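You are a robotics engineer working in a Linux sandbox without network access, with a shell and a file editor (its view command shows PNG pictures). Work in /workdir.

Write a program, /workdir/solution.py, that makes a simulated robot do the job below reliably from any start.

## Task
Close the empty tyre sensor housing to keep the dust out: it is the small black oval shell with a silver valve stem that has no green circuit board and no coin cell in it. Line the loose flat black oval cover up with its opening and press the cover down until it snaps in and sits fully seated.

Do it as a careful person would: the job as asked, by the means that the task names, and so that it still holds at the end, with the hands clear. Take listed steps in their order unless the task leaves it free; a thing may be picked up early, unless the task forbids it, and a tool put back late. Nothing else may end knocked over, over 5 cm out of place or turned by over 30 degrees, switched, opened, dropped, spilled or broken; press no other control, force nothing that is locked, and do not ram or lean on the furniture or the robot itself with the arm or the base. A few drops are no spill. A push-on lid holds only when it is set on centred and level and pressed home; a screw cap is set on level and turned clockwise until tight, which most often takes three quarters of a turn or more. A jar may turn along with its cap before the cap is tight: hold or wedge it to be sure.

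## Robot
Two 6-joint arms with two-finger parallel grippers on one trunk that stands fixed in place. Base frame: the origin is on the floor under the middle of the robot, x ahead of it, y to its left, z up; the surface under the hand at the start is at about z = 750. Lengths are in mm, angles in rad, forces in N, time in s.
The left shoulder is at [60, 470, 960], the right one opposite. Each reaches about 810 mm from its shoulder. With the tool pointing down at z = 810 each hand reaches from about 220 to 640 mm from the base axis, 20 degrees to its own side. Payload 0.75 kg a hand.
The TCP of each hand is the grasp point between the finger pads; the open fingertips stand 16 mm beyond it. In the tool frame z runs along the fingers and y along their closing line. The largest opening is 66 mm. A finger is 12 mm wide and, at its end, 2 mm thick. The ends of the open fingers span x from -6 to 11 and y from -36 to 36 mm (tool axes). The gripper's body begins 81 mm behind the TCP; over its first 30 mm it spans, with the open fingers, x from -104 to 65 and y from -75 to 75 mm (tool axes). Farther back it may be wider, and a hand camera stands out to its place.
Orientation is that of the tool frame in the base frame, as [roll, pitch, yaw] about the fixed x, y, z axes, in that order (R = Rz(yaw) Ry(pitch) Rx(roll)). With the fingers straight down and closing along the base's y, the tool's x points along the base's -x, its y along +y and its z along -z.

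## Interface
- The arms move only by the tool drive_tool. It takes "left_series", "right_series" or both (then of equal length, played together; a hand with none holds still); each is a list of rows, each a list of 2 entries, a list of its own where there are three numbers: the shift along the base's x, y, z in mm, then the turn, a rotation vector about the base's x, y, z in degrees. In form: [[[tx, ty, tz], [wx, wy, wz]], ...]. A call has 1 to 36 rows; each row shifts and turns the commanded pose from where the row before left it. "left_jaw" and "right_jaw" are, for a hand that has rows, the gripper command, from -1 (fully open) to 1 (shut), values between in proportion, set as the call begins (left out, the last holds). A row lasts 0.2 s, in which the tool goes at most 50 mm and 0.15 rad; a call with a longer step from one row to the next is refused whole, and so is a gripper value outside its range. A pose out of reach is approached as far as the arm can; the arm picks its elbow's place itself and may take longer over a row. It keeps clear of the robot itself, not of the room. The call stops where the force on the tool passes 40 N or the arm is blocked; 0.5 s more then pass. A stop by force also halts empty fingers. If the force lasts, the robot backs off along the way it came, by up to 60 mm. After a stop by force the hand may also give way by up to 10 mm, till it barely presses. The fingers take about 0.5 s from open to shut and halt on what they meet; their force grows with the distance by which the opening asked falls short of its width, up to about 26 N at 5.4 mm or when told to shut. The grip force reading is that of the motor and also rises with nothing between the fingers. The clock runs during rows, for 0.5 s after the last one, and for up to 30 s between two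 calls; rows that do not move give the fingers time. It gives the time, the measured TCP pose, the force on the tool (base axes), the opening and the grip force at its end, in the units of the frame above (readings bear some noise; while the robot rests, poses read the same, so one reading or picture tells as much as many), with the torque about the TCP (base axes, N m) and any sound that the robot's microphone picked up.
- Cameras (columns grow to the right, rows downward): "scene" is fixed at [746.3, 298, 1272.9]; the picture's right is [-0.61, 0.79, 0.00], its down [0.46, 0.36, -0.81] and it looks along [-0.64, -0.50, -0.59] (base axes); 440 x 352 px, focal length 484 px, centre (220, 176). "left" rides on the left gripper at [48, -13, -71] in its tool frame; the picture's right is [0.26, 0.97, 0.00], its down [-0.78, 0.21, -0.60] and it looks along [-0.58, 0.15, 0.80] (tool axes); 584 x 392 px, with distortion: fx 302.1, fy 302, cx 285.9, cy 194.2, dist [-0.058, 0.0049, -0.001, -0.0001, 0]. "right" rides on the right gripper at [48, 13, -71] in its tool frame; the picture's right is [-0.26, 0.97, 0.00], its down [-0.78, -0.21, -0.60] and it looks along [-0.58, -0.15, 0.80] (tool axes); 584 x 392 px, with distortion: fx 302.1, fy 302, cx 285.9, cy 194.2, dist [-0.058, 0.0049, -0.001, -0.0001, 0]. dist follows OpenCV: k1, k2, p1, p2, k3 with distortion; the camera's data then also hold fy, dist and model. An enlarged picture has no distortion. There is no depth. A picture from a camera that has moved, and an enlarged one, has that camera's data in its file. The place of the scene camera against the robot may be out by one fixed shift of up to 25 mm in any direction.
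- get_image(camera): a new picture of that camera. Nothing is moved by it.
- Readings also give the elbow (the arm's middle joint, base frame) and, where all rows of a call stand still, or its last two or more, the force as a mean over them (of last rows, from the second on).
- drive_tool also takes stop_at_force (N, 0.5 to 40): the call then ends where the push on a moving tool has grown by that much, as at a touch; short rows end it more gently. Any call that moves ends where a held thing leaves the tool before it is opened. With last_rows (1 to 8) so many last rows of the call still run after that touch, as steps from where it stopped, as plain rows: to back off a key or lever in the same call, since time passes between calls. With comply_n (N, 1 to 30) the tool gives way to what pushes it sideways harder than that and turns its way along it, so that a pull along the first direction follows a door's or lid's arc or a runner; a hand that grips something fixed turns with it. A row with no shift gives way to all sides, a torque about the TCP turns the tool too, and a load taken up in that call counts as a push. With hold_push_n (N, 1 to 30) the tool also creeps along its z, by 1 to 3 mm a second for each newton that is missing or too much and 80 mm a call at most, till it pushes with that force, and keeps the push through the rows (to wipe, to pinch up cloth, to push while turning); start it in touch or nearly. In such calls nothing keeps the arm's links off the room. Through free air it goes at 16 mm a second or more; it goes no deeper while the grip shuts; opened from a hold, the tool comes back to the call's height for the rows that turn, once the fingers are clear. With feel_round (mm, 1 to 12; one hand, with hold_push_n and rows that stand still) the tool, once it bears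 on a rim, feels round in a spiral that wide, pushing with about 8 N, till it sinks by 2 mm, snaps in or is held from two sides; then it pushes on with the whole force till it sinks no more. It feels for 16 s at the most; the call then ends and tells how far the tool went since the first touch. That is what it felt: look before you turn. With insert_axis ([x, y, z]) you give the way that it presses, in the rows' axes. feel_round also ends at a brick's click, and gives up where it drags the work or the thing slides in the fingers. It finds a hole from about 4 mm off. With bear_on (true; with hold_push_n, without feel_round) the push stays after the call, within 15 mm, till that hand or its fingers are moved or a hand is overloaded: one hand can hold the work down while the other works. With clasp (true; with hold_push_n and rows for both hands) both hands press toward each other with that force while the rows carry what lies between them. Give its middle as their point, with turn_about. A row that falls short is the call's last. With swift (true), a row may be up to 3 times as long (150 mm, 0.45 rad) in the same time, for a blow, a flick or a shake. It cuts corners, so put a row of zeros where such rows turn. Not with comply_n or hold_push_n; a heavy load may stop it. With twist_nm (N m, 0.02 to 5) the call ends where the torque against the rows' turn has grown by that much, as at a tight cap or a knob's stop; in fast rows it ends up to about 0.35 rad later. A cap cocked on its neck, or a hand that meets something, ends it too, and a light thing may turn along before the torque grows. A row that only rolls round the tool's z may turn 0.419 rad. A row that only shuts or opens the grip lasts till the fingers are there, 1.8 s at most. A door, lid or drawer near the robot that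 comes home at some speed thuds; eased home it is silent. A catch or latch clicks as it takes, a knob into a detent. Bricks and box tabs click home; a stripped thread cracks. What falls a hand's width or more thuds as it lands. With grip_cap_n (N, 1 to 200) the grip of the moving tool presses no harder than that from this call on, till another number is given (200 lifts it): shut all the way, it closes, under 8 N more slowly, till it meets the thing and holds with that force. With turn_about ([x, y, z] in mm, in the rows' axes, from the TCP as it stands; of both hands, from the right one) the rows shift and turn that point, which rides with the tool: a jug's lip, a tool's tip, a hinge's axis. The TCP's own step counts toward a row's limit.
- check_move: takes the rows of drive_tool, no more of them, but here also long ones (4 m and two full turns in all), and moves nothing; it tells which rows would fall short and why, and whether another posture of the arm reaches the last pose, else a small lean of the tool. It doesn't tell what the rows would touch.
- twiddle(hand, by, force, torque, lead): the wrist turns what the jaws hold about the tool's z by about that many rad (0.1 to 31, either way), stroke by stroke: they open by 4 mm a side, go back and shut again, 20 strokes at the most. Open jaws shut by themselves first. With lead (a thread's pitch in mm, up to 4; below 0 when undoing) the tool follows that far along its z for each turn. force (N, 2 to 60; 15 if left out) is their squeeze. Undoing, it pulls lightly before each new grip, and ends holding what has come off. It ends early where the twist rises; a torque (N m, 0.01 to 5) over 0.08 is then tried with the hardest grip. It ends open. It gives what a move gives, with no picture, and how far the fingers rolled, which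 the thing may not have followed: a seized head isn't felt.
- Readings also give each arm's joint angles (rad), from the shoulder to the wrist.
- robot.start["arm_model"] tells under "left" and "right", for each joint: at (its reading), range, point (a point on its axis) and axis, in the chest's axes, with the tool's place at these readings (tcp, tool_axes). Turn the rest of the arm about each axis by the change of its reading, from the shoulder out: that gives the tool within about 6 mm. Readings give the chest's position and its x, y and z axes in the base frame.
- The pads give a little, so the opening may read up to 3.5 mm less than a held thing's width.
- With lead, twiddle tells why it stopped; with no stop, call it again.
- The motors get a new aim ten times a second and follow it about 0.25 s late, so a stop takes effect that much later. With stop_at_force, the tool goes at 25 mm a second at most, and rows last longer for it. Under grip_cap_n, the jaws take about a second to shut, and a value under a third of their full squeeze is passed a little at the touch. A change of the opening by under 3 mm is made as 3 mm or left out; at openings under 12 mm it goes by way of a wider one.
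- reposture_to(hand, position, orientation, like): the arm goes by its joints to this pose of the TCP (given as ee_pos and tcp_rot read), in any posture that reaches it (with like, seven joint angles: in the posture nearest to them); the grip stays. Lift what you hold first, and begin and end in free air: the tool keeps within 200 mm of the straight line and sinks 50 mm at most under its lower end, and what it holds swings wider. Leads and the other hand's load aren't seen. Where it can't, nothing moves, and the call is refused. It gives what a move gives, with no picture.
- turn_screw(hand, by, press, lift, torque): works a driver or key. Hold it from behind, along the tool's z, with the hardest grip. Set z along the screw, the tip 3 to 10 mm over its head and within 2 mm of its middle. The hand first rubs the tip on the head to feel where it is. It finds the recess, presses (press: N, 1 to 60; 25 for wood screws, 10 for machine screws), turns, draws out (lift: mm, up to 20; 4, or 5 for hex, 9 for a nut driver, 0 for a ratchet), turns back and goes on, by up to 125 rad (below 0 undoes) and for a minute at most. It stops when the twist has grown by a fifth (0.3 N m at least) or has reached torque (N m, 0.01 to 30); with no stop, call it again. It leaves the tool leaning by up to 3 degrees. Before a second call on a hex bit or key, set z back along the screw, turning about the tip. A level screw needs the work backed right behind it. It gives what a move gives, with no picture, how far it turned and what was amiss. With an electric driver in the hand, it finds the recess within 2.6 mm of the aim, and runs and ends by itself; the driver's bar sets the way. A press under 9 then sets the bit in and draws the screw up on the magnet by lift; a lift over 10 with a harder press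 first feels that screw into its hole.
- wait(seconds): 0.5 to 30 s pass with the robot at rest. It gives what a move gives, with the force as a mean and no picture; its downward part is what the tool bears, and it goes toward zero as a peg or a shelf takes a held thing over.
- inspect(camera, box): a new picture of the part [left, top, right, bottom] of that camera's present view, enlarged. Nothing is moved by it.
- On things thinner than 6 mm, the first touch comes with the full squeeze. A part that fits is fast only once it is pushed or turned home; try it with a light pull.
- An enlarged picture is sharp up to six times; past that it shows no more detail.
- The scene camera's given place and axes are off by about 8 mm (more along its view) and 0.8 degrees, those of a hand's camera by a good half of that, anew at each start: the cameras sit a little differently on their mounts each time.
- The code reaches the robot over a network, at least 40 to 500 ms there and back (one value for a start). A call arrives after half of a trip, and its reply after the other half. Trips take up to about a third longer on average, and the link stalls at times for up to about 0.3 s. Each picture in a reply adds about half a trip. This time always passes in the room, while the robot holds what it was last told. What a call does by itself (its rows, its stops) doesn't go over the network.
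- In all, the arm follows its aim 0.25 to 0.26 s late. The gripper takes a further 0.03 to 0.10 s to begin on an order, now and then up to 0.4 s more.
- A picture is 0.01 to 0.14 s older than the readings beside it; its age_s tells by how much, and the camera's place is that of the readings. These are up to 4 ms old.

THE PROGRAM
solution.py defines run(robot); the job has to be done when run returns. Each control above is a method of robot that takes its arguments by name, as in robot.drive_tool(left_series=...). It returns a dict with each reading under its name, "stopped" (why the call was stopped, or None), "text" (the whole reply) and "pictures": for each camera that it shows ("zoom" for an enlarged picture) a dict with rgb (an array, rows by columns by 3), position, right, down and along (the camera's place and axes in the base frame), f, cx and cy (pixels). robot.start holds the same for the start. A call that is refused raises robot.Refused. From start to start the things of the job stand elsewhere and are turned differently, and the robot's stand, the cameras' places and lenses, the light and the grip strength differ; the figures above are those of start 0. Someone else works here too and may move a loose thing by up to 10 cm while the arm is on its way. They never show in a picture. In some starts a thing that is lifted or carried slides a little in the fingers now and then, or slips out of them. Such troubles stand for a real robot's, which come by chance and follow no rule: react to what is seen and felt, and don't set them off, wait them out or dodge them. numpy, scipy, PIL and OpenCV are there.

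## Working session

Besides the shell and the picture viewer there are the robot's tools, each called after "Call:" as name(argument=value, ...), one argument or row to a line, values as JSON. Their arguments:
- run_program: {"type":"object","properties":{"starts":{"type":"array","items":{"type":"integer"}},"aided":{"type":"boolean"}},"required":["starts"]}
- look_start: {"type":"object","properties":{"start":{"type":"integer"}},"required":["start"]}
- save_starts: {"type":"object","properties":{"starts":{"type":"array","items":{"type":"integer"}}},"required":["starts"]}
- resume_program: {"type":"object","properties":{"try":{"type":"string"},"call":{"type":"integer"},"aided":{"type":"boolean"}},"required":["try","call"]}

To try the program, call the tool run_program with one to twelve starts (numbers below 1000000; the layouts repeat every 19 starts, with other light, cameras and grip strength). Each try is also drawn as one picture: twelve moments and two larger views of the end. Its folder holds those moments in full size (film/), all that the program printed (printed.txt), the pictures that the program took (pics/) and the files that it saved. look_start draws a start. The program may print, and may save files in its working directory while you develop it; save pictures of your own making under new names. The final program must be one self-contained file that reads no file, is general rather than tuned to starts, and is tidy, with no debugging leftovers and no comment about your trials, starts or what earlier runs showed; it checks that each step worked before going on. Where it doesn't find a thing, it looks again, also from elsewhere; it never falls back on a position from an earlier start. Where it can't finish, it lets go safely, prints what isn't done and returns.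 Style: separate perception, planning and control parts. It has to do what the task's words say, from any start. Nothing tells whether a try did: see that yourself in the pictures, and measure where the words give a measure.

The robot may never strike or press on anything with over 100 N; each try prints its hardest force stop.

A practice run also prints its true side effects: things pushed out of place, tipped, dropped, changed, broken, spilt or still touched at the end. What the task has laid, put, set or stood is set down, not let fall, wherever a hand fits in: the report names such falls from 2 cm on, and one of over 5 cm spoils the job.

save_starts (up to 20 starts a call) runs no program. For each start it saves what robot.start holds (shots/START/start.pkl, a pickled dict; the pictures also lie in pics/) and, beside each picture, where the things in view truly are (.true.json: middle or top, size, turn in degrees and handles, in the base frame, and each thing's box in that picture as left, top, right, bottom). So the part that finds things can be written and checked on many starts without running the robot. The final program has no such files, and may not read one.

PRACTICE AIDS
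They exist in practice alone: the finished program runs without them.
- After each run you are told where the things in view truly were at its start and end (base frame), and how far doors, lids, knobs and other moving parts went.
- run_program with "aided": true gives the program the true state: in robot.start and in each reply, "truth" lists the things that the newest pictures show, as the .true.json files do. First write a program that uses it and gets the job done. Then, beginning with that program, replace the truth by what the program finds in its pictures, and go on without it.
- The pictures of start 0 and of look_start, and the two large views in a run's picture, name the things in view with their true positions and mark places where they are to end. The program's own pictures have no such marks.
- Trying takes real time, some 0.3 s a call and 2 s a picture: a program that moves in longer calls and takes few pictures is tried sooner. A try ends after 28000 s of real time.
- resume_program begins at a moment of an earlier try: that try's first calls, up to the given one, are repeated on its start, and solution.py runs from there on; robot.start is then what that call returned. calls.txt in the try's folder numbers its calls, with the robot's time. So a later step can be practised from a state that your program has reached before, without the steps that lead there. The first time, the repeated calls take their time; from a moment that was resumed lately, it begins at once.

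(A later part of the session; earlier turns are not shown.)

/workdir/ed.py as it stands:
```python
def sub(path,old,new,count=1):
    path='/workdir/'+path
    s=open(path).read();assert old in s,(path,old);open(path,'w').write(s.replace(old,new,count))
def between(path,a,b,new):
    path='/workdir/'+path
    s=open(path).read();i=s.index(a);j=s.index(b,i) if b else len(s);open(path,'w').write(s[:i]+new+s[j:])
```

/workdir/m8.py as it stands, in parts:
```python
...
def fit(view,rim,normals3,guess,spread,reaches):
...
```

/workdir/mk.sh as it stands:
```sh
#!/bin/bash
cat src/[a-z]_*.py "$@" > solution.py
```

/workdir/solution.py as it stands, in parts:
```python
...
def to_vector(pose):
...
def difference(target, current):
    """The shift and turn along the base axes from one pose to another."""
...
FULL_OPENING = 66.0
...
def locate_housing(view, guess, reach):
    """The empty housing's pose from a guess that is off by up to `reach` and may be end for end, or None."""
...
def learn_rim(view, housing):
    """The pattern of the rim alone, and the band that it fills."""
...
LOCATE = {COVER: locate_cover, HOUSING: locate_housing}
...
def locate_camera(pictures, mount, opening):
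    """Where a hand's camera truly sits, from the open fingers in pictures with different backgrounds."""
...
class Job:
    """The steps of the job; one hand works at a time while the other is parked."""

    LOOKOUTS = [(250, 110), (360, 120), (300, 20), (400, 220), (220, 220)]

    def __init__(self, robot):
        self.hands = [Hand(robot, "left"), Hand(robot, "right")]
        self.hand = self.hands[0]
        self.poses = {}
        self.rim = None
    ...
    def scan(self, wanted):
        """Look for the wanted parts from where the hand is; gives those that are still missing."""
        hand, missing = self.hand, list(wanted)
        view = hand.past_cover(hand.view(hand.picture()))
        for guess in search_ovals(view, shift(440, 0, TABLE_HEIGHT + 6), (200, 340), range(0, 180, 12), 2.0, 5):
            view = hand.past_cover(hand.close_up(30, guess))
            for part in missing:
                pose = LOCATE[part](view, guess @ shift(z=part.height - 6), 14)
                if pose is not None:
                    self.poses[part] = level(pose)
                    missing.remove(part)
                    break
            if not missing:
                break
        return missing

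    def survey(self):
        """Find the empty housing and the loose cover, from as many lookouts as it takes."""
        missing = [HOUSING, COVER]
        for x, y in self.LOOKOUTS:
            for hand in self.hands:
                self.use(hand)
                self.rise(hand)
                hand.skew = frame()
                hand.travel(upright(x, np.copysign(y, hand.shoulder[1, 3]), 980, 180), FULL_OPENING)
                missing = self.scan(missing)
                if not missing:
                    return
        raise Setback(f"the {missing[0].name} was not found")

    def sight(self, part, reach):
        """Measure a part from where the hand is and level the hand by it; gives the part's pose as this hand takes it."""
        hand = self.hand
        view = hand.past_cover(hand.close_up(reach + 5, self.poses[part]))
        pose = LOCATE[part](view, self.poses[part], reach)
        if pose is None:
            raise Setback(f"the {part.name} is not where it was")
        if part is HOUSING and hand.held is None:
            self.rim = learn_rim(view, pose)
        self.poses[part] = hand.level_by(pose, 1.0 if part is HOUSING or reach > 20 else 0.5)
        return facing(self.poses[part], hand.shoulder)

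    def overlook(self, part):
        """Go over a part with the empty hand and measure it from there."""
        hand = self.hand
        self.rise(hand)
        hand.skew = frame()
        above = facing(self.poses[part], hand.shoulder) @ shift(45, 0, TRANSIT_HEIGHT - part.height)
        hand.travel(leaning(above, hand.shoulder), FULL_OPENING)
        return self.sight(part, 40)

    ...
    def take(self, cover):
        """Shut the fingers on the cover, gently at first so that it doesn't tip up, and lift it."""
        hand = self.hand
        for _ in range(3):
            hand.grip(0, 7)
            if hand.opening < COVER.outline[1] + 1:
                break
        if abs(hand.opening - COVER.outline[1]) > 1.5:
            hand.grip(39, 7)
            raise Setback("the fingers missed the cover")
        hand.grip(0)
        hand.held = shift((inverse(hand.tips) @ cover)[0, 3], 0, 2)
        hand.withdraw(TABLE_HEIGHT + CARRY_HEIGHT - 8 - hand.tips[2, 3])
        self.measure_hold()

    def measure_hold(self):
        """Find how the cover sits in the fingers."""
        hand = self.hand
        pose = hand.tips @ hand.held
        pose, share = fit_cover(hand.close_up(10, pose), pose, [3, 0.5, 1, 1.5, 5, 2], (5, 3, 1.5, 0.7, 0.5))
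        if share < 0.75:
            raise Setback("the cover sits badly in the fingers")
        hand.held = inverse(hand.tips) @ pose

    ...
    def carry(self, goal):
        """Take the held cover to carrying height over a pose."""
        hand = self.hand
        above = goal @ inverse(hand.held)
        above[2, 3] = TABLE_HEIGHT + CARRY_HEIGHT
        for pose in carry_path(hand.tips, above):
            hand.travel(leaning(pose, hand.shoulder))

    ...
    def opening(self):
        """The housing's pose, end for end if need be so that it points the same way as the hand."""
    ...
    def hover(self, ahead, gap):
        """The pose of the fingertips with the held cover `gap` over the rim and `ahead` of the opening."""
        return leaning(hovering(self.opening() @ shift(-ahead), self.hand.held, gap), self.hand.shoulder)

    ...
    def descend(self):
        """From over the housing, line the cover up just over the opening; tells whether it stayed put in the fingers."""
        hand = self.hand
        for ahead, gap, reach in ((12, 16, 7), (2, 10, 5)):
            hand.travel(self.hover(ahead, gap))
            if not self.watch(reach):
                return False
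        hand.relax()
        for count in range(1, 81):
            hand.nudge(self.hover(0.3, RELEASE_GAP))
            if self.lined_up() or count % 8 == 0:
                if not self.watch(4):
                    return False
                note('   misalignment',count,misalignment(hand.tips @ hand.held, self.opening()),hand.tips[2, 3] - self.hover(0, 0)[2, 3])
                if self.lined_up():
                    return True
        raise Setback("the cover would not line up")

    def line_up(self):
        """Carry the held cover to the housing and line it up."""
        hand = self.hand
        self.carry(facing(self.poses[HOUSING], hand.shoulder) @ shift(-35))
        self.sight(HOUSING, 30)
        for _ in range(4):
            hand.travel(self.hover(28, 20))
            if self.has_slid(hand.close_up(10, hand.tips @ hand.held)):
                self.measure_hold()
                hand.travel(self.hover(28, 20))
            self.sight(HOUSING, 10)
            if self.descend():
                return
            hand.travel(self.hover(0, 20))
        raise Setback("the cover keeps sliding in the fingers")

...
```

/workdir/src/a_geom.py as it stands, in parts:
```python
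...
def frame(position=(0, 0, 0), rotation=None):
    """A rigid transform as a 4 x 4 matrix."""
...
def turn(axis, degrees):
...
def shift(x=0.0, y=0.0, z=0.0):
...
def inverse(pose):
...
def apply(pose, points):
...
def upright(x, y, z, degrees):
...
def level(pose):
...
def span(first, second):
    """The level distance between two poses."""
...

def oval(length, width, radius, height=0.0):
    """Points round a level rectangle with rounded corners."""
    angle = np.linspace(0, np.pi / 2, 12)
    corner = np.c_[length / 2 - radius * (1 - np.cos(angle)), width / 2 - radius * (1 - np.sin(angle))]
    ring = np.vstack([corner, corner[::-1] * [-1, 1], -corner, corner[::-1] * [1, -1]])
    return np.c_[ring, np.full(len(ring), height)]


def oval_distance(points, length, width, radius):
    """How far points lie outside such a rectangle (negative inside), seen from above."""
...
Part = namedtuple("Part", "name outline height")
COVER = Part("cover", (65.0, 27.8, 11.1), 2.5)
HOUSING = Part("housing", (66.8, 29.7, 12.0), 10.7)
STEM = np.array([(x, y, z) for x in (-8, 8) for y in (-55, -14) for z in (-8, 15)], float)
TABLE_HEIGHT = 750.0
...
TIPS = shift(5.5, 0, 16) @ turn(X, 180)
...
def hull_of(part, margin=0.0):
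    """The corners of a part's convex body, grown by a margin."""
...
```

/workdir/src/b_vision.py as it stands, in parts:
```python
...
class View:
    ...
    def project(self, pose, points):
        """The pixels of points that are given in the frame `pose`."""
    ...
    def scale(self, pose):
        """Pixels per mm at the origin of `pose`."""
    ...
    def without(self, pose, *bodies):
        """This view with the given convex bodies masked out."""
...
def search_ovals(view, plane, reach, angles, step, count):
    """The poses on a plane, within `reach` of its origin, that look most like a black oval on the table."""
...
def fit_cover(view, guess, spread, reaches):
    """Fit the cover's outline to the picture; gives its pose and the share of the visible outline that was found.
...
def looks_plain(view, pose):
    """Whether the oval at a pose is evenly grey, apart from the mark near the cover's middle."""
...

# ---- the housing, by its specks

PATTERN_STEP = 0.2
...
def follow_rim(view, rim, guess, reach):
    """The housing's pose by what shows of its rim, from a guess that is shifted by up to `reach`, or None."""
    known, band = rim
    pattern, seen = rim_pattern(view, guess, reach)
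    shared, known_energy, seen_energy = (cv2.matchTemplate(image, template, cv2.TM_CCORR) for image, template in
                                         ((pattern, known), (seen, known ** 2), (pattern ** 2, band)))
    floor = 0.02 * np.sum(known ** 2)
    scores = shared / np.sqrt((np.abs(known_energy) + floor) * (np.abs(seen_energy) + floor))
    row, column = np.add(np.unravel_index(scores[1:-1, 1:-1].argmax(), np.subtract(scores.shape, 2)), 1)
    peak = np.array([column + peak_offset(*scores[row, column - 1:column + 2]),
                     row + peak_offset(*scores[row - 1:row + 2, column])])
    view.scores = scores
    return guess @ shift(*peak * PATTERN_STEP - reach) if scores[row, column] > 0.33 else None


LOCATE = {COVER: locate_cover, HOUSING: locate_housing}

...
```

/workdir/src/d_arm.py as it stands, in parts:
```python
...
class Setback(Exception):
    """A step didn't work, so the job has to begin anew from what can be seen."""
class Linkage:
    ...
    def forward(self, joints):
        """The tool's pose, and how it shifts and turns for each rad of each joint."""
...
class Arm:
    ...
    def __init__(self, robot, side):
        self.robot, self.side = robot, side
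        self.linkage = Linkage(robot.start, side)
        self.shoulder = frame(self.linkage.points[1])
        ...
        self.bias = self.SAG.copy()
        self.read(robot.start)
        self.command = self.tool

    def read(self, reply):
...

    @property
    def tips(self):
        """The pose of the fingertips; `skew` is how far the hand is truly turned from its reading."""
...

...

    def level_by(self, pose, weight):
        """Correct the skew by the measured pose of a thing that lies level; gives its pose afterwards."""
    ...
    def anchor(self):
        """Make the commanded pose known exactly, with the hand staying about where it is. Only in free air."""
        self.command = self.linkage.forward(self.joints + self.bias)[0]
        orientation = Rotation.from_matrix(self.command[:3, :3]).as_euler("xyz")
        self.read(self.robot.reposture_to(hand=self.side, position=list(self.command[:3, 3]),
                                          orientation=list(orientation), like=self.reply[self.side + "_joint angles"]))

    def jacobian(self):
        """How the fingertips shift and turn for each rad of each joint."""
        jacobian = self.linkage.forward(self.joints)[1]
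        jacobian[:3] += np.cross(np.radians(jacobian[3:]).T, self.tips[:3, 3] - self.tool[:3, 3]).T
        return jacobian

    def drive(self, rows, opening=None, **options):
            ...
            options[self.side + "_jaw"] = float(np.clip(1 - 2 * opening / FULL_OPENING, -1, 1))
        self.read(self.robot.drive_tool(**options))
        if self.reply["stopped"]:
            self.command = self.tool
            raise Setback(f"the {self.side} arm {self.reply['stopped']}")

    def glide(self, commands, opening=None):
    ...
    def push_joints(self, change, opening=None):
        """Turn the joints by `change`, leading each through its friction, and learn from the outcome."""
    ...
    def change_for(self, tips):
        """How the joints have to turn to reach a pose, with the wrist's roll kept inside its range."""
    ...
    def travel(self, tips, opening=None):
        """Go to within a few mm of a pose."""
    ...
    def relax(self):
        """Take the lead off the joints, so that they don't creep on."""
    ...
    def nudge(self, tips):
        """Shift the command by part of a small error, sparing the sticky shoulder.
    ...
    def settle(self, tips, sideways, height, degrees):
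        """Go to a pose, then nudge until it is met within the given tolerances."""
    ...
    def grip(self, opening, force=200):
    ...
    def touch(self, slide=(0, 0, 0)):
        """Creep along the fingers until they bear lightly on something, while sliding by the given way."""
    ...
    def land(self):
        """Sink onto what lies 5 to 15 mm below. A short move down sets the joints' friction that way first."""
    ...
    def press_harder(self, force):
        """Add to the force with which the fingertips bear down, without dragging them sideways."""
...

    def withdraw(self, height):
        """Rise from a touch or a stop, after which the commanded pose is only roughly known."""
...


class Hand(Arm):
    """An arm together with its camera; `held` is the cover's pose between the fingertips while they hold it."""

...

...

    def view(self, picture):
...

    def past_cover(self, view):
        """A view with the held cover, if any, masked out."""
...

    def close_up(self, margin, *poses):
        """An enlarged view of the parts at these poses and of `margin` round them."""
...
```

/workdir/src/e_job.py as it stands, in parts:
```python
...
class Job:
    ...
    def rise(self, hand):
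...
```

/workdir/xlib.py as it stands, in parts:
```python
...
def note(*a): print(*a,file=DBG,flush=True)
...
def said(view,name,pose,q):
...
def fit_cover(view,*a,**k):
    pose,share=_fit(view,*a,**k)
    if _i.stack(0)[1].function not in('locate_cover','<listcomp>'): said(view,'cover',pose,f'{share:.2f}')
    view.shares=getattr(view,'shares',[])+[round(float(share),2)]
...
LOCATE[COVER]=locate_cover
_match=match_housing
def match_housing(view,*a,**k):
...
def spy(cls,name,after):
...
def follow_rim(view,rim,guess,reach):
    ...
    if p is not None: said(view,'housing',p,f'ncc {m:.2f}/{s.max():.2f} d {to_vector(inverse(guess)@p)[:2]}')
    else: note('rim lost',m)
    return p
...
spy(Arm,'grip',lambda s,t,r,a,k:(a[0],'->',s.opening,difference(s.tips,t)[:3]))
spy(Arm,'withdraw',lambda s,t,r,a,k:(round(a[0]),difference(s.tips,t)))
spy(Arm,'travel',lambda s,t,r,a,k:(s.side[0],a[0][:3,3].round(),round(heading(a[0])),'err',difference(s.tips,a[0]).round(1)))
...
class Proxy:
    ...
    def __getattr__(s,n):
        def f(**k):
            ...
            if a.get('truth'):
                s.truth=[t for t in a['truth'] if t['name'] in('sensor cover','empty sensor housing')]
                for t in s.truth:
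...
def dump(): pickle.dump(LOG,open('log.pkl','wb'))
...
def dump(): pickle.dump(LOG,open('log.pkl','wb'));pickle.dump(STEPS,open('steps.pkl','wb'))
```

View /workdir/v/b.png

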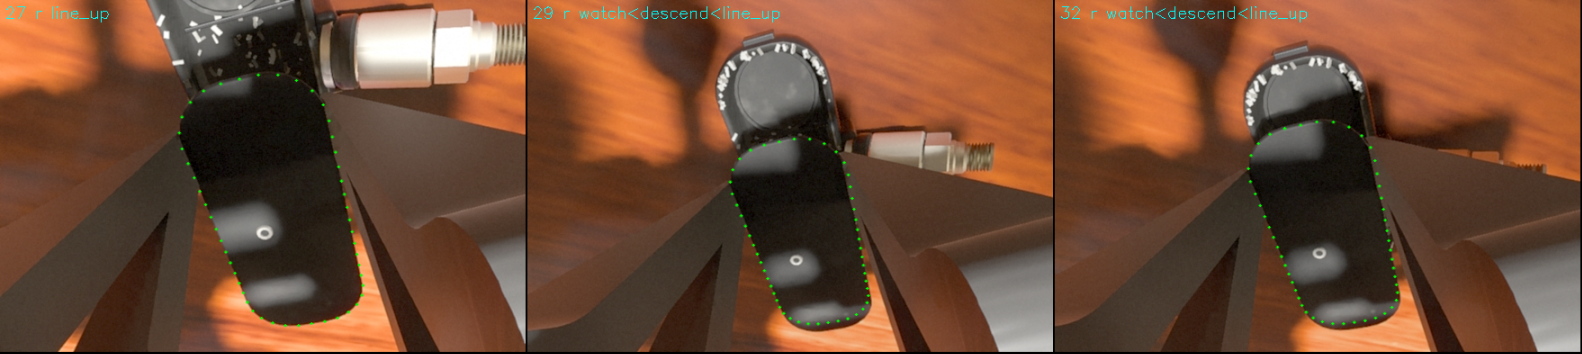

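```bash
cd /workdir; python3 - <<'E'
from ed import *
sub('src/a_geom.py','''HOUSING = Part("housing", (66.8, 29.7, 12.0), 10.7)
STEM = np.array([(x, y, z) for x in (-8, 8) for y in (-55, -14) for z in (-8, 15)], float)''',
'''RESTING_COVER = COVER._replace(name="cover at the housing")
HOUSING = Part("housing", (66.8, 29.7, 12.0), 10.7)
STEM = np.array([(x, y, z) for x in (-11, 5) for y in (-58, -14) for z in (-8, 15)], float)''')
sub('src/a_geom.py','''def oval(length''','''def aligned(pose, direction):
    """An oval's pose, turned end for end if need be so that its x points the given way."""
    return pose if pose[:3, 0] @ direction >= 0 else pose @ turn(Z, 180)


def oval(length''')
sub('src/b_vision.py','''    view.scores = scores
    return guess @ shift(*peak * PATTERN_STEP - reach) if scores[row, column] > 0.33 else None
''','''    rivals = scores.copy()
    rivals[max(row - 5, 0):row + 6, max(column - 5, 0):column + 6] = 0
    view.scores = scores
    distinct = scores[row, column] > max(0.3, rivals.max() + 0.08)
    return guess @ shift(*peak * PATTERN_STEP - reach) if distinct else None
''')
sub('src/b_vision.py','''LOCATE = {COVER: locate_cover, HOUSING: locate_housing}''','''LOCATE = {COVER: locate_cover, RESTING_COVER: locate_resting_cover, HOUSING: locate_housing}''')
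sub('src/b_vision.py','''# ---- the housing, by its specks''','''def best_resting_fit(view, starts):
    """The best fit of a cover that may lean and may be partly black on black, or None."""
    fits = [fit_cover(view, start, [4, 3, 6, 10, 8, 5], (4, 3, 2, 1.5, 0.7, 0.5)) for start in starts]
    pose, share = max(fits, key=lambda fit: fit[1])
    return pose if share > 0.45 and looks_plain(view, pose) else None


def locate_resting_cover(view, guess, reach):
    return best_resting_fit(view, search_ovals(view, guess, (reach, reach), range(-9, 10, 3), 1.0, 1) + [guess])


def search_round_housing(view, housing):
    """The pose of a cover that lies on, against or near the housing, or None."""
    beside = view.without(housing, hull_of(HOUSING, 1), STEM)
    starts = search_ovals(beside, housing @ shift(z=-3), (80, 80), range(0, 180, 6), 1.5, 3)
    return best_resting_fit(view, starts + [housing @ shift(z=COVER.height)])


def has_slid(view, pose):
    """Whether the held cover is no longer at its pose in the picture, judged by its free end."""
    fits = [fit_cover(view, pose, [1, 0.3, 0.3, 0.3, 2, 0.5], reaches) for reaches in ((0.5, 0.5), (3, 1.5, 0.5))]
    found, share = max(fits, key=lambda fit: fit[1])
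    moved = np.linalg.norm(view.project(found, -32 * X) - view.project(pose, -32 * X)) / view.scale(pose)
    return share < 0.6 or moved > 0.7


# ---- the housing, by its specks''')
E
cat > src/c_plan.py <<'E'


# ---------------------------------------------------------------- planning

REACH = 560.0           # of the wrist from the shoulder's axis, as far as the arm is steady
WRIST_LENGTH = 216.0    # from the wrist to the fingertips
GRIP_PLACE = 18.5       # the cover is held this far from its middle, which keeps the fingers off the stem
RELEASE_GAP = 6.0       # between the fingertips and the rim, while the cover is lined up
CARRY_HEIGHT = 42.0     # of the fingertips over the table: clear of the stem, yet a short fall
TRANSIT_HEIGHT = 110.0


def toward(pose, shoulder):
    """The level direction from a pose to a shoulder."""
    return (shoulder[:3, 3] - pose[:3, 3]) * [1, 1, 0] / span(pose, shoulder)


def facing(pose, shoulder):
    return aligned(pose, toward(pose, shoulder))


def overreach(part, shoulder):
    """How far a part lies beyond where an upright hand can hold its nearer end."""
    return span(facing(part, shoulder) @ shift(GRIP_PLACE) @ inverse(TIPS), shoulder) - REACH


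def leaning(tips, shoulder, way=(0, 0, 0)):
    """A pose of the fingertips, leant toward the shoulder as far as the arm needs to reach it and go on by `way`."""
    wrist = tips @ shift(z=WRIST_LENGTH) @ inverse(TIPS)
    beyond = max(span(wrist, shoulder), span(shift(*way) @ wrist, shoulder), REACH) - REACH
    by_leaning, inward = min(beyond, WRIST_LENGTH / 2), toward(tips, shoulder)
    lean = turn(np.cross(Z, inward), np.degrees(np.arcsin(by_leaning / WRIST_LENGTH)))
    return frame(tips[:3, 3] + inward * (beyond - by_leaning), lean[:3, :3] @ tips[:3, :3])


def clearance(housing, cover):
    """The gap between the housing with its stem, and a cover with room for the fingers beside it."""
    stem = np.linspace(STEM[[0, 4]], STEM[[2, 6]], 6).reshape(-1, 3)
    taken = apply(inverse(level(cover)) @ housing, np.vstack([oval(*HOUSING.outline), stem]))
    return oval_distance(taken, COVER.outline[0], 55, 10).min()


def overhang(housing, pose):
    """How far outside the housing's outline the origin of a pose lies."""
    return oval_distance((inverse(housing) @ pose)[:3, 3], *HOUSING.outline)


def freer_end(housing, cover):
    """A cover's pose, end for end if need be so that its x points to the end with more room for the fingers."""
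    def room(pose):
        place = pose @ shift(GRIP_PLACE)
        return overhang(housing, place) + span(place, housing @ frame(STEM.mean(axis=0)))

    return max(cover, cover @ turn(Z, 180), key=room)


def way_in(part, shoulder):
    """The way by which a part has to be drawn for an arm to work on it; none if it is near enough."""
    beyond = overreach(part, shoulder)
    return toward(part, shoulder) * (beyond + 10) * (beyond > 12)


def way_clear(housing, cover, shoulder):
    """The way by which a cover slides clear of the housing, well on the table and within reach."""
    def cost(way):
        goal = shift(*way) @ cover
        gaps = [clearance(housing, shift(*way * part) @ cover) for part in (0.25, 0.5, 1)]
        return 5 * max(335 - goal[0, 3], 0) + 2 * max(overreach(goal, shoulder), 0) - sum(gaps)

    return min((apply(turn(Z, angle), 60 * X) for angle in range(0, 360, 15)), key=cost)


def closing_effort(housing, cover, shoulder):
    """How ill an arm is placed to close the housing: the way to draw it, and tolls for a handover and a crowd."""
    way = way_in(housing, shoulder)
    crowded = way.any() and clearance(shift(*way) @ housing, cover) < 10
    return np.linalg.norm(way) + 8 * (overreach(cover, shoulder) > 20) + 40 * crowded


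def free_spot(housing, margin, shoulders, near):
    """A place for the cover in front of the robot that these arms reach and that is `margin` clear of the housing."""
    def cost(spot):
        beyond = max(overreach(spot, shoulder) for shoulder in shoulders)
        return 2 * max(beyond + 10, 0) + 2 * max(margin - clearance(housing, spot), 0) + 0.02 * span(spot, near)

    return min((upright(x, y, TABLE_HEIGHT + COVER.height, 90) for x in (335, 355, 375, 395) for y in range(-320, 321, 10)),
               key=cost)


def hovering(housing, held, gap):
    """The pose of the fingertips in which the held cover is lined up, and it and they are `gap` over the rim."""
    tips = housing @ shift(z=COVER.height) @ inverse(held)
    lowest = apply(tips, [(x, y, 0) for x in (-6, 6) for y in (-15, 15)])[:, 2].min()
    return shift(z=gap + max(housing[2, 3] - lowest, 0)) @ tips


def misalignment(cover, housing):
    """How far a cover is out of line with the opening: along its length, and sideways at its worse end."""
    ends = apply(inverse(housing) @ cover, np.outer([-30, 30], X))
    return abs(ends[:, 0].mean()), np.abs(ends[:, 1]).max()


def carry_path(start, goal):
    """A level way that keeps to the robot's side of the table, and turns only in its last leg."""
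    corner = start.copy()
    corner[:3, 3] = min(start[0, 3], goal[0, 3]), goal[1, 3], goal[2, 3]
    return [corner, goal]
E
python3 - <<'E'
import sys;sys.path.insert(0,'/workdir')
from ed import *
p='/workdir/src/d_arm.py'
sub(p,'''        self.read(robot.start)
        self.command = self.tool
''','''        self.heard = ""
        self.read(robot.start)
        self.command = self.tool
''')
sub(p,'''    @property
    def tips(self):''','''    def check(self, reply):
        """Take in the reply to a move, and raise a setback if the move was stopped."""
        self.read(reply)
        self.heard += "".join(line for line in reply["text"].splitlines() if line.startswith("heard"))
        if reply["stopped"]:
            self.command = self.tool
            raise Setback(f"the {self.side} arm {reply['stopped']}")

    @property
    def tips(self):''')
between(p,'''        self.command = self.linkage.forward(self.joints + self.bias)[0]
        orientation''','''    def jacobian(self):''','''        command = self.linkage.forward(self.joints + self.bias)[0]
        orientation = Rotation.from_matrix(command[:3, :3]).as_euler("xyz")
        try:
            reply = self.robot.reposture_to(hand=self.side, position=list(command[:3, 3]), orientation=list(orientation),
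                                            like=self.reply[self.side + "_joint angles"])
        except self.robot.Refused:
            return
        self.command = command
        self.check(reply)

''')
sub(p,'''        self.read(self.robot.drive_tool(**options))
        if self.reply["stopped"]:
            self.command = self.tool
            raise Setback(f"the {self.side} arm {self.reply['stopped']}")
''','''        self.check(self.robot.drive_tool(**options))
''')
between(p,'''    def withdraw(self, height):''','''class Hand(Arm):''','''    def rise(self, height):
        """Go straight up until the fingertips are about `height` over the table."""
        for _ in range(3):
            missing = TABLE_HEIGHT + height - self.tips[2, 3]
            if missing > 0.08 * height:
                self.travel(shift(z=missing) @ self.tips)

    def withdraw(self, height=CARRY_HEIGHT):
        """Rise from a touch or a stop, after which the commanded pose is only roughly known."""
        bias = self.bias.copy()
        self.push_joints(self.change_for(shift(z=max(TABLE_HEIGHT + height - self.tips[2, 3], 3)) @ self.tips))
        self.bias = bias
        self.anchor()
        self.rise(height)


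''')
E
grep -n "def between" -A8 ed.py; sed -n '/def anchor/,/def drive/p;/def press_harder/,/def picture/p' src/d_arm.py
```

```text
4:def between(path,a,b,new):
5-    path='/workdir/'+path
6-    s=open(path).read();i=s.index(a);j=s.index(b,i) if b else len(s);open(path,'w').write(s[:i]+new+s[j:])
    def anchor(self):
        """Make the commanded pose known exactly, with the hand staying about where it is. Only in free air."""
        self.command = self.linkage.forward(self.joints + self.bias)[0]
        orientation = Rotation.from_matrix(self.command[:3, :3]).as_euler("xyz")
        self.read(self.robot.reposture_to(hand=self.side, position=list(self.command[:3, 3]),
                                          orientation=list(orientation), like=self.reply[self.side + "_joint angles"]))

    def jacobian(self):
        """How the fingertips shift and turn for each rad of each joint."""
        jacobian = self.linkage.forward(self.joints)[1]
        jacobian[:3] += np.cross(np.radians(jacobian[3:]).T, self.tips[:3, 3] - self.tool[:3, 3]).T
        return jacobian

    def drive(self, rows, opening=None, **options):
    def press_harder(self, force):
        """Add to the force with which the fingertips bear down, without dragging them sideways."""
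        commanded = self.linkage.joints_for(self.command, self.joints)
        self.glide([self.linkage.forward(commanded + self.strain(force))[0]])

    def withdraw(self, height):
        """Rise from a touch or a stop, after which the commanded pose is only roughly known."""
        bias = self.bias.copy()
        self.push_joints(self.change_for(shift(z=height) @ self.tips))
        self.bias = bias
        self.anchor()


class Hand(Arm):
    """An arm together with its camera; `held` is the cover's pose between the fingertips while they hold it."""

    def __init__(self, robot, side):
        super().__init__(robot, side)
        self.start_picture = robot.start["pictures"][side]
        self.mount = inverse(self.tips) @ camera_pose(self.start_picture)
        self.held = None

    def picture(self):Traceback (most recent call last):
  File "<stdin>", line 4, in <module>
  File "/workdir/ed.py", line 3, in sub
    s=open(path).read();assert old in s,(path,old);open(path,'w').write(s.replace(old,new,count))
      ~~~~^^^^^^
FileNotFoundError: [Errno 2] No such file or directory: '/workdir//workdir/src/d_arm.py'
```

```bash
cd /workdir; python3 - <<'E'
from ed import *
p='src/d_arm.py'
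sub(p,'''        self.read(robot.start)
        self.command = self.tool
''','''        self.heard = ""
        self.read(robot.start)
        self.command = self.tool
''')
sub(p,'''    @property
    def tips(self):''','''    def check(self, reply):
        """Take in the reply to a move, and raise a setback if the move was stopped."""
        self.read(reply)
        self.heard += "".join(line for line in reply["text"].splitlines() if line.startswith("heard"))
        if reply["stopped"]:
            self.command = self.tool
            raise Setback(f"the {self.side} arm {reply['stopped']}")

    @property
    def tips(self):''')
between(p,'''        self.command = self.linkage.forward(self.joints + self.bias)[0]
        orientation''','''    def jacobian(self):''','''        command = self.linkage.forward(self.joints + self.bias)[0]
        orientation = Rotation.from_matrix(command[:3, :3]).as_euler("xyz")
        try:
            reply = self.robot.reposture_to(hand=self.side, position=list(command[:3, 3]), orientation=list(orientation),
                                            like=self.reply[self.side + "_joint angles"])
        except self.robot.Refused:
            return
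        self.command = command
        self.check(reply)

''')
sub(p,'''        self.read(self.robot.drive_tool(**options))
        if self.reply["stopped"]:
            self.command = self.tool
            raise Setback(f"the {self.side} arm {self.reply['stopped']}")
''','''        self.check(self.robot.drive_tool(**options))
''')
between(p,'''    def withdraw(self, height):''','''class Hand(Arm):''','''    def rise(self, height):
        """Go straight up until the fingertips are about `height` over the table."""
        for _ in range(3):
            missing = TABLE_HEIGHT + height - self.tips[2, 3]
            if missing > 0.08 * height:
                self.travel(leaning(shift(z=missing) @ self.tips, self.shoulder))

    def withdraw(self):
        """Rise to carrying height from a touch or a stop, after which the commanded pose is only roughly known."""
        bias = self.bias.copy()
        self.push_joints(self.change_for(shift(z=max(TABLE_HEIGHT + CARRY_HEIGHT - self.tips[2, 3], 3)) @ self.tips))
        self.bias = bias
        self.anchor()
        self.rise(CARRY_HEIGHT)


''')
E
cat > src/e_job.py <<'E'


# ---------------------------------------------------------------- the job

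class Job:
    """The steps of the job; one hand works at a time while the other is parked."""

    LOOKOUTS = [(250, 110), (360, 120), (300, 20), (400, 220), (220, 220)]

    def __init__(self, robot):
        self.hands = [Hand(robot, "left"), Hand(robot, "right")]
        self.hand = self.hands[0]
        self.poses = {}
        self.rim = None
        self.drawn = np.zeros(3)
        self.closed = False

    # ---- moving between places

    def prepare(self):
        for hand in self.hands:
            hand.anchor()
            self.park(hand)
            hand.mount = locate_camera([hand.start_picture, hand.picture()], hand.mount, hand.opening)

    def park(self, hand):
        self.go_high(hand, upright(250, np.copysign(380, hand.shoulder[1, 3]), 950, 180))

    def go_high(self, hand, tips):
        """Go to a pose well over the table with the empty hand wide open; its skew is unknown there."""
        hand.rise(TRANSIT_HEIGHT)
        hand.skew = frame()
        hand.travel(leaning(tips, hand.shoulder), FULL_OPENING)

    def use(self, hand):
        if hand is not self.hand:
            self.park(self.hand)
        self.hand = hand

    def closer(self):
        """The hand that is to close the housing."""
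        return min(self.hands, key=lambda hand: closing_effort(self.poses[HOUSING], self.poses[COVER], hand.shoulder))

    # ---- looking

    def pose(self, part):
        """A part's last measured pose, end for end if need be so that it points the same way as the hand."""
        return aligned(self.poses[part], self.hand.tips[:3, 0])

    def scan(self, wanted):
        """Look for the wanted parts from where the hand is; gives those that are still missing."""
        hand, missing = self.hand, list(wanted)
        for guess in search_ovals(hand.view(hand.picture()), shift(440, 0, TABLE_HEIGHT + 6), (200, 360), range(0, 180, 12), 2.0, 5):
            view = hand.close_up(30, guess)
            for part in missing:
                pose = LOCATE[part](view, guess @ shift(z=part.height - 6), 14)
                if pose is not None:
                    self.poses[part] = level(pose)
                    missing.remove(part)
                    break
            if not missing:
                break
        return missing

    def survey(self):
        """Find the empty housing and the loose cover, from as many lookouts as it takes."""
        missing = [HOUSING, COVER]
        for x, y in self.LOOKOUTS:
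            for hand in sorted(self.hands, key=lambda hand: hand is not self.hand):
                self.use(hand)
                self.go_high(hand, upright(x, np.copysign(y, hand.shoulder[1, 3]), 980, 180))
                missing = self.scan(missing)
                if not missing:
                    return
        raise Setback(f"the {missing[0].name} was not found")

    def sight(self, part, reach):
        """Measure a part from where the hand is, and level the hand by it if it is sure to lie level."""
        hand = self.hand
        view = hand.past_cover(hand.close_up(reach + 5, self.poses[part]))
        pose = LOCATE[part](view, self.poses[part], reach)
        if pose is None:
            raise Setback(f"the {part.name} is not where it was")
        if part is HOUSING and hand.held is None:
            self.rim = learn_rim(view, pose)
        if part is not RESTING_COVER:
            pose = hand.level_by(pose, 1.0 if part is HOUSING or reach > 20 else 0.5)
        self.poses[part] = pose

    def go_over(self, part):
        above = facing(self.poses[part], self.hand.shoulder) @ shift(45, 0, TRANSIT_HEIGHT - part.height)
        self.go_high(self.hand, above)

    def overlook(self, part):
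        """Go over a part with the empty hand and measure it from there."""
        self.go_over(part)
        self.sight(part, 40)

    # ---- sliding things with the shut fingertips

    def come_down(self, part, spot, way=(0, 0, 0)):
        """Come down toward a spot in a part's frame, measuring the part on the way, and shut the fingers."""
        hand = self.hand
        for height, reach in ((60, 15), (35, 8)):
            hand.travel(shift(z=height) @ leaning(level(self.pose(part) @ shift(*spot[:2])), hand.shoulder, way), 40)
            self.sight(part, reach)
        hand.grip(0)
        return level(self.pose(part) @ shift(*spot))

    def bear_on(self, place, way=(0, 0, 0)):
        """Set the shut fingertips lightly on a place, leaning so that they can go on by `way`."""
        hand = self.hand
        hand.settle(shift(z=13) @ leaning(place, hand.shoulder, way), 1.2, 2.5, 1.5)
        hand.land()

    def slide(self, part, place, way):
        """Slide a part over the table by friction under the fingertips, and see where it has got to."""
        hand = self.hand
        self.bear_on(place, way)
        hand.touch(way)
        self.poses[part] = shift(*way) @ self.poses[part]
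        hand.withdraw()
        hand.grip(40)

    def draw_nearer(self, part, spot):
        """Draw a part within the hand's reach if it isn't; gives the way that it went."""
        self.overlook(part)
        if not way_in(self.poses[part], self.hand.shoulder).any():
            return np.zeros(3)
        place = self.come_down(part, spot)
        before = self.poses[part]
        self.slide(part, place, way_in(before, self.hand.shoulder))
        self.sight(part, 30)
        return (self.poses[part] - before)[:3, 3] * [1, 1, 0]

    # ---- handling the cover

    def pick_up(self):
        """Take the cover from the table by its long edges, near the end that faces the hand's camera."""
        hand = self.hand
        for height, reach in ((45, 15), (20, 8)):
            hand.travel(self.pose(COVER) @ shift(GRIP_PLACE, 0, height), 39)
            self.sight(COVER, reach)
        for _ in range(3):
            hand.settle(self.pose(COVER) @ shift(GRIP_PLACE, 0, 8), 0.8, 2, 0.5)
            self.sight(COVER, 4)
            if span(hand.tips, self.pose(COVER) @ shift(GRIP_PLACE)) < 1.5:
                break
        hand.land()
        self.sight(COVER, 4)
        self.take(self.pose(COVER))

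    def take_off(self):
        """Take the cover off the top of the housing, after feeling how high it lies."""
        hand = self.hand
        self.bear_on(self.come_down(RESTING_COVER, (0, 0, 0)))
        height = hand.tips[2, 3]
        hand.withdraw()
        hand.travel(level(self.pose(RESTING_COVER)) @ shift(GRIP_PLACE, 0, 20), 35)
        self.sight(RESTING_COVER, 6)
        cover = level(self.pose(RESTING_COVER))
        cover[2, 3] = height
        hand.settle(cover @ shift(GRIP_PLACE, 0, 6), 0.8, 2, 1)
        hand.settle(cover @ shift(GRIP_PLACE, 0, -1.7), 1.2, 0.4, 1)
        self.take(cover)

    def take(self, cover):
        """Shut the fingers on the cover, gently at first so that it doesn't tip up, and lift it."""
        hand = self.hand
        for _ in range(3):
            hand.grip(0, 7)
            if hand.opening < COVER.outline[1] + 1:
                hand.grip(0)
                break
        if not hand.grips_cover():
            hand.grip(36, 7)
            raise Setback("the fingers missed the cover")
        hand.held = shift((inverse(hand.tips) @ cover)[0, 3], 0, 2)
        hand.withdraw()
        self.measure_hold()

    def measure_hold(self):
        """Find how the cover sits in the fingers."""
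        hand = self.hand
        pose = hand.tips @ hand.held
        view = hand.close_up(10, pose)
        pose, share = fit_cover(view, pose, [3, 0.5, 1, 1.5, 5, 2], (5, 3, 1.5, 0.7, 0.5))
        if share < 0.75:
            raise Setback("the cover sits badly in the fingers")
        hand.held = inverse(hand.tips) @ pose

    def holds_fast(self, view):
        """Whether the cover still sits in the fingers as it did."""
        return not has_slid(view.without(self.poses[HOUSING], hull_of(HOUSING, 1), STEM), self.hand.tips @ self.hand.held)

    def carry(self, goal):
        """Take the held cover to carrying height over a pose."""
        hand = self.hand
        above = goal @ inverse(hand.held)
        above[2, 3] = TABLE_HEIGHT + CARRY_HEIGHT
        for pose in carry_path(hand.tips, above):
            hand.travel(leaning(pose, hand.shoulder))

    def put_down(self, margin, hands):
        """Lay the held cover on a spot that these hands reach, `margin` clear of the housing's last known place."""
        hand = self.hand
        spot = facing(free_spot(self.poses[HOUSING], margin, [each.shoulder for each in hands], hand.tips), hand.shoulder)
        self.carry(spot)
        hand.travel(spot @ shift(z=14) @ inverse(hand.held))
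        hand.land()
        self.poses[COVER] = level(hand.tips @ hand.held)
        hand.held = None
        hand.grip(40)
        hand.withdraw()

    def fetch(self):
        """Bring the cover within the hand's reach if need be, and pick it up."""
        self.draw_nearer(COVER, (0, 0, 0))
        self.pick_up()

    def clear_housing(self):
        """If the cover has come to lie on the housing or too near it for the fingers, get it away."""
        hand = self.hand
        self.go_over(HOUSING)
        view = hand.close_up(75, self.poses[HOUSING])
        cover = search_round_housing(view, self.poses[HOUSING])
        if cover is None:
            return
        housing = locate_housing(view.without(cover, hull_of(COVER, 1)), self.poses[HOUSING], 30)
        housing = self.poses[HOUSING] if housing is None else housing
        if clearance(housing, cover) > 22:
            return
        self.poses[RESTING_COVER] = freer_end(housing, cover)
        hand.travel(leaning(level(self.poses[RESTING_COVER]) @ shift(GRIP_PLACE, 0, 85), hand.shoulder))
        self.sight(RESTING_COVER, 20)
        if overhang(housing, cover) < 0:
            self.take_off()
            self.put_down(35, [hand])
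        else:
            way = way_clear(housing, cover, hand.shoulder)
            self.slide(RESTING_COVER, self.come_down(RESTING_COVER, (22, 0, 0), way), way)

    # ---- closing the housing

    def hover(self, ahead, gap):
        """The pose of the fingertips with the held cover `gap` over the rim and `ahead` of the opening."""
        return leaning(hovering(self.pose(HOUSING) @ shift(-ahead), self.hand.held, gap), self.hand.shoulder)

    def watch(self):
        """Follow the housing's rim past the held cover's end; tells whether the cover still sits as it did."""
        hand = self.hand
        view = hand.close_up(8, self.poses[HOUSING], hand.tips @ hand.held)
        if not self.holds_fast(view):
            return False
        housing = follow_rim(hand.past_cover(view), self.rim, self.poses[HOUSING], 4)
        if housing is not None:
            self.poses[HOUSING] = housing
        return True

    def lined_up(self):
        hand = self.hand
        along, across = misalignment(hand.tips @ hand.held, self.pose(HOUSING))
        return along < 0.8 and across < 0.6 and abs(hand.tips[2, 3] - self.hover(0, RELEASE_GAP)[2, 3]) < 2.5

    def descend(self):
        """From over the housing, line the cover up just over the opening; tells whether it stayed put in the fingers."""
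        hand = self.hand
        for ahead, gap in ((12, 17), (2, 12)):
            hand.travel(self.hover(ahead, gap))
            if not self.watch():
                return False
        hand.relax()
        for count in range(1, 81):
            hand.nudge(self.hover(0.3, RELEASE_GAP))
            if self.lined_up() or count % 8 == 0:
                if not self.watch():
                    return False
                if self.lined_up():
                    return True
        raise Setback("the cover would not line up")

    def line_up(self):
        """Carry the held cover to the housing and line it up."""
        hand = self.hand
        self.carry(facing(self.poses[HOUSING], hand.shoulder) @ shift(-35))
        self.sight(HOUSING, 30)
        for _ in range(4):
            hand.travel(self.hover(28, 22))
            if not self.holds_fast(hand.close_up(10, hand.tips @ hand.held)):
                self.measure_hold()
                hand.travel(self.hover(28, 22))
            self.sight(HOUSING, 10)
            if self.descend():
                return
            hand.travel(self.hover(0, 22))
        raise Setback("the cover keeps sliding in the fingers")

    def set_on(self):
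        """Let the cover go, and check that it lies in line with the opening."""
        hand, housing = self.hand, self.pose(HOUSING)
        hand.held = None
        hand.grip(34)
        view = hand.close_up(7, housing)
        cover, share = fit_cover(view, housing @ shift(z=COVER.height), [2, 2, 0.1, 0.2, 0.2, 3], (3, 1.5, 0.7, 0.5))
        along, across = misalignment(cover, housing)
        note('   INSPECT',to_vector(inverse(housing)@cover),share,looks_plain(view,cover))
        if share < 0.3 or along > 1.8 or across > 1.5 or not looks_plain(view, cover):
            raise Setback("the cover lies askew on the housing")

    def press(self):
        """Press on the cover's middle with the shut fingers, harder by steps, until it snaps in."""
        hand, middle = self.hand, self.pose(HOUSING) @ shift(z=COVER.height)
        hand.travel(shift(z=14) @ hand.tips)
        hand.travel(leaning(middle @ shift(z=20), hand.shoulder), 0)
        hand.heard = ""
        self.bear_on(middle)
        added = 0
        while added < 24 and not self.closed:
            hand.press_harder(3)
            added += 3
            self.closed = "snap" in hand.heard
        hand.press_harder(3)
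        self.closed = "snap" in hand.heard
        hand.press_harder(-added - 3)
        hand.withdraw()
        if not self.closed:
            raise Setback("the cover did not snap in")

    def close_housing(self):
        if len(self.poses) > 1:
            self.use(self.closer())
            self.clear_housing()
        self.survey()
        closer = self.closer()
        if way_in(self.poses[HOUSING], closer.shoulder).any():
            self.use(closer)
            self.drawn += self.draw_nearer(HOUSING, (0, 0, -8))
        if clearance(self.poses[HOUSING], self.poses[COVER]) < 10:
            raise Setback("the cover lies too near the housing")
        if overreach(self.poses[COVER], closer.shoulder) > 12:
            self.use(min(self.hands, key=lambda hand: overreach(self.poses[COVER], hand.shoulder)))
            self.fetch()
            self.put_down(35, self.hands)
        self.use(closer)
        self.drawn += self.draw_nearer(HOUSING, (0, 0, -8))
        self.fetch()
        self.line_up()
        self.set_on()
        self.press()

    def put_back(self):
        """Slide the closed housing back to where it was drawn from."""
        way, self.drawn = -self.drawn, np.zeros(3)
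        if np.linalg.norm(way) > 20:
            self.slide(HOUSING, self.pose(HOUSING) @ shift(z=COVER.height), way)

    def recover(self):
        """Get the hand clear after a setback. A cover that is still held goes where no moved housing can be."""
        hand = self.hand
        hand.withdraw()
        if hand.held is not None and hand.opening > 20:
            self.put_down(135, [hand])
        hand.held = None
E
python3 - <<'E'
from ed import *
sub('src/d_arm.py','''    def picture(self):''','''    def grips_cover(self):
        """Whether the fully shut fingers stand as far apart as on the cover, whose width their pads take a little off."""
        return abs(self.opening - COVER.outline[1] + 0.6) < 0.9

    def picture(self):''')
sub('xlib.py',"spy(Arm,'withdraw',lambda s,t,r,a,k:(round(a[0]),difference(s.tips,t)))","spy(Arm,'withdraw',lambda s,t,r,a,k:(round(s.tips[2,3]),difference(s.tips,t)))")
sub('xlib.py',"not in('locate_cover','<listcomp>')","not in('locate_cover','best_resting_fit','has_slid','<listcomp>')")
sub('xlib.py',"_match=match_housing","""_br=best_resting_fit
def best_resting_fit(view,*a,**k):
    pose=_br(view,*a,**k)
    if pose is None: note(f'[{view.index}] no resting cover',view.shares)
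    else: said(view,'cover',pose,view.shares)
    return pose
_hs=has_slid
def has_slid(view,pose):
    r=_hs(view,pose)
    if r or view.shares[-2]<.85: note(f'[{view.index}] slid',r,view.shares)
    return r
_match=match_housing""")
sub('xlib.py',"else: note('rim lost',m)","else: note(f'[{view.index}] rim lost {m:.2f}/{s.max():.2f}')")
E
cat > x1.py <<'E'
def run(robot):
  robot=Proxy(robot)
  try:
    j=Job(robot);j.prepare()
    for k in range(5):
      try:
        if k: j.recover()
        if not j.closed: j.close_housing()
        j.put_back();break
      except Setback as e: print(str(e)[:70])
    j.park(j.hand);print('closed',j.closed)
  except Exception as e: print(traceback.format_exc())
  finally: dump()
E
cat > x8.py <<'E'
# drop scenarios: offset of the cover from the opening (x along the hand, y toward the stem, yaw, gap)
DROPS={0:(-12,0,0,16),1:(-35,0,0,28),3:(-3,2,6,10),4:(-25,-12,30,28),8:(0,-26,5,28),9:(-20,22,10,28),5:(-48,0,0,28),6:(8,-5,60,28),10:(-27,0,0,22),14:(10,-36,0,28),16:(-5,30,70,28),18:(25,4,-10,28)}
PLACES={0:(390,-135),1:(283,-98),3:(376,-116),4:(381,-95),8:(342,-159),9:(376,-121),5:(326,21),6:(364,-33),10:(334,29),14:(423,-121),16:(370,-152),18:(397,-160)}
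_lu=Job.line_up
def line_up(self):
    global DROP
    if DROP is None: return _lu(self)
    x,y,a,g=DROP;DROP=None;hand=self.hand
    self.carry(facing(self.poses[HOUSING], hand.shoulder) @ shift(-35));self.sight(HOUSING,30)
    H=self.pose(HOUSING);s=-np.sign(H[:3,0]@self.poses[HOUSING][:3,0])
    hand.travel(hovering(H@upright(x,y*s,0,a),hand.held,28));hand.travel(hovering(H@upright(x,y*s,0,a),hand.held,g))
    hand.held=None;hand.grip(38);raise Setback('DROPPED')
Job.line_up=line_up
def run(robot):
  global DROP
  c=[t for t in robot.start['truth'] if t['name']=='empty sensor housing'][0]['centre']
  k=min(PLACES,key=lambda k:np.hypot(*np.subtract(PLACES[k],c[:2])));DROP=DROPS[k];note('DROP',k,DROP)
  robot=Proxy(robot)
  try:
    j=Job(robot);j.prepare()
    for k in range(4):
      try:
        if k: j.recover()
        if not j.closed: j.close_housing()
        j.put_back();break
      except Setback as e: print(str(e)[:70])
    j.park(j.hand);print('closed',j.closed)
  except Exception as e: print(traceback.format_exc())
  finally: dump()
E
./mk.sh xlib.py x1.py; python3 -c "import ast;ast.parse(open('solution.py').read())"
```

```text
(no output)
```

Call:
run_program(
  starts=[11,13],
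  aided=true,
)

```text
start 11: the program ran to its end; ended at 306 s after 270 calls; force stops 0; side effects: none; picture: runs/041_start11/film.png
truly, at the start (base frame, mm): empty sensor housing middle [523.0, -104.0, 763.0], turned 123.0 degrees; sensor cover middle [400.0, 100.0, 751.0], turned -90.0 degrees; spares box lid middle [620.0, 176.0, 898.0], turned to -0.0 degrees (shut 0.0, open 150.0); spares box middle [622.0, 184.0, 825.0], turned -21.0 degrees; valve nut middle [510.0, -108.0, 764.0], turned to 0.0 degrees (shut 0.0, open 720.0); thread spool middle [664.0, 168.0, 774.0], turned -90.0 degrees; nail brush middle [490.0, 430.0, 767.0], turned -115.0 degrees; zip bag flap middle [626.0, -56.0, 752.0], turned to -0.0 degrees (shut 0.0, open 120.0); old coin cell middle [600.0, -156.0, 753.0], turned -77.0 degrees; sensor board middle [606.0, -181.0, 753.0], turned -77.0 degrees; zip bag middle [637.0, -70.0, 753.0], turned -90.0 degrees; old coin cell middle [696.0, -13.0, 755.0], turned -83.0 degrees; new coin cell middle [649.0, -85.0, 753.0], turned 28.0 degrees; open tyre sensor middle [716.0, -24.0, 763.0], turned -83.0 degrees; sensor board middle [699.0, -38.0, 755.0], turned -83.0 degrees; valve nut middle [730.0, -28.0, 765.0], turned to 0.0 degrees (shut 0.0, open 720.0)
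truly, at the end (base frame, mm): empty sensor housing middle [529.0, -98.0, 763.0], turned 126.0 degrees; bare sensor board middle [522.0, -547.0, 753.0], turned -95.0 degrees; tester button middle [550.0, -593.0, 774.0], slid to -0.0 (shut 0.0, open 2.0); sponge middle [565.0, 570.0, 766.0]; spares box lid middle [620.0, 176.0, 898.0], turned to -0.0 degrees (shut 0.0, open 150.0); new coin cell middle [511.0, -652.0, 753.0], turned -50.0 degrees; valve nut middle [516.0, -102.0, 764.0], turned to 0.0 degrees (shut 0.0, open 720.0); marker pen middle [490.0, 680.0, 759.0], turned -15.0 degrees; spares box middle [622.0, 184.0, 825.0], turned -21.0 degrees
truly, parts that move: spares box lid turns from 0 (shut) to 150 (open) degrees: -0 at the start, -0 to -0 on the way, -0 at the end; valve nut turns from 0 (shut) to 720 (open) degrees: 0 at the start, 0 to 0 on the way, 0 at the end; zip bag flap turns from 0 (shut) to 120 (open) degrees: -0 at the start, -0 to -0 on the way, -0 at the end; valve nut turns from 0 (shut) to 720 (open) degrees: 0 at the start, 0 to 0 on the way, 0 at the end; valve nut turns from 0 (shut) to 720 (open) degrees: 0 at the start, 0 to 0 on the way, 0 at the end; zip bag flap turns from 0 (shut) to 120 (open) degrees: -0 at the start, -0 to -0 on the way, -0 at the end; zip bag flap turns from 0 (shut) to 120 (open) degrees: -0 at the start, -0 to -0 on the way, -0 at the end; lamp switch slides from 0 (shut) to 12 (open) mm: 12 at the start, 12 to 12 on the way, 12 at the end
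the cover lies askew on the housing
closed True

start 13: the program ran to its end; ended at 210 s after 138 calls; force stops 0; side effects: housing empty was pushed out of place; picture: runs/041_start13/film.png
truly, at the start (base frame, mm): empty sensor housing middle [458.0, 34.0, 763.0], turned 42.0 degrees; sensor cover middle [400.0, 150.0, 751.0], turned -90.0 degrees; spares box lid middle [620.0, 226.0, 898.0], turned to -0.0 degrees (shut 0.0, open 150.0); valve nut middle [452.0, 46.0, 764.0], turned to 0.0 degrees (shut 0.0, open 720.0); spares box middle [622.0, 234.0, 825.0], turned -21.0 degrees; nail brush middle [490.0, 480.0, 767.0], turned -115.0 degrees; old coin cell middle [600.0, -106.0, 753.0], turned -77.0 degrees; sensor board middle [606.0, -131.0, 753.0], turned -77.0 degrees; zip bag middle [637.0, -20.0, 753.0], turned -90.0 degrees; new coin cell middle [649.0, -35.0, 753.0], turned 28.0 degrees; zip bag flap middle [666.0, -107.0, 752.0], turned to -0.0 degrees (shut 0.0, open 120.0); new coin cell middle [684.0, -87.0, 755.0], turned -66.0 degrees; zip bag middle [675.0, -121.0, 753.0], turned -90.0 degrees; zip bag middle [699.0, -73.0, 755.0], turned -90.0 degrees; new coin cell middle [688.0, -134.0, 753.0], turned -132.0 degrees; zip bag flap middle [710.0, -61.0, 755.0], turned to -0.0 degrees (shut 0.0, open 120.0)
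truly, at the end (base frame, mm): empty sensor housing middle [456.0, 96.0, 763.0], turned 55.0 degrees; nail brush middle [490.0, 480.0, 767.0], turned -115.0 degrees; bare sensor board middle [522.0, -497.0, 753.0], turned -95.0 degrees; tester button middle [550.0, -543.0, 774.0], slid to -0.0 (shut 0.0, open 2.0); valve nut middle [448.0, 106.0, 764.0], turned to 0.0 degrees (shut 0.0, open 720.0); new coin cell middle [511.0, -602.0, 753.0], turned -50.0 degrees; spares box lid middle [620.0, 226.0, 898.0], turned to -0.0 degrees (shut 0.0, open 150.0); sensor cover middle [472.0, 85.0, 761.0], turned -126.0 degrees; spares box middle [622.0, 234.0, 825.0], turned -21.0 degrees; cell tester middle [600.0, -535.0, 764.0], turned -90.0 degrees; reader switch middle [559.0, -630.0, 777.0], slid to 0.0 (shut 0.0, open 12.0); sponge middle [565.0, 620.0, 766.0]
truly, parts that move: spares box lid turns from 0 (shut) to 150 (open) degrees: -0 at the start, -0 to -0 on the way, -0 at the end; valve nut turns from 0 (shut) to 720 (open) degrees: 0 at the start, 0 to 0 on the way, 0 at the end; zip bag flap turns from 0 (shut) to 120 (open) degrees: -0 at the start, -0 to -0 on the way, -0 at the end; zip bag flap turns from 0 (shut) to 120 (open) degrees: -0 at the start, -0 to -0 on the way, -0 at the end; lamp switch slides from 0 (shut) to 12 (open) mm: 12 at the start, 12 to 12 on the way, 12 at the end; zip bag flap turns from 0 (shut) to 120 (open) degrees: -0 at the start, -0 to -0 on the way, -0 at the end; tester button slides from 0 (shut) to 2 (open) mm: -0 at the start, -0 to -0 on the way, -0 at the end; reader switch slides from 0 (shut) to 12 (open) mm: 0 at the start, 0 to 0 on the way, 0 at the end
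the housing is not where it was
the cover lies too near the housing
closed True
```

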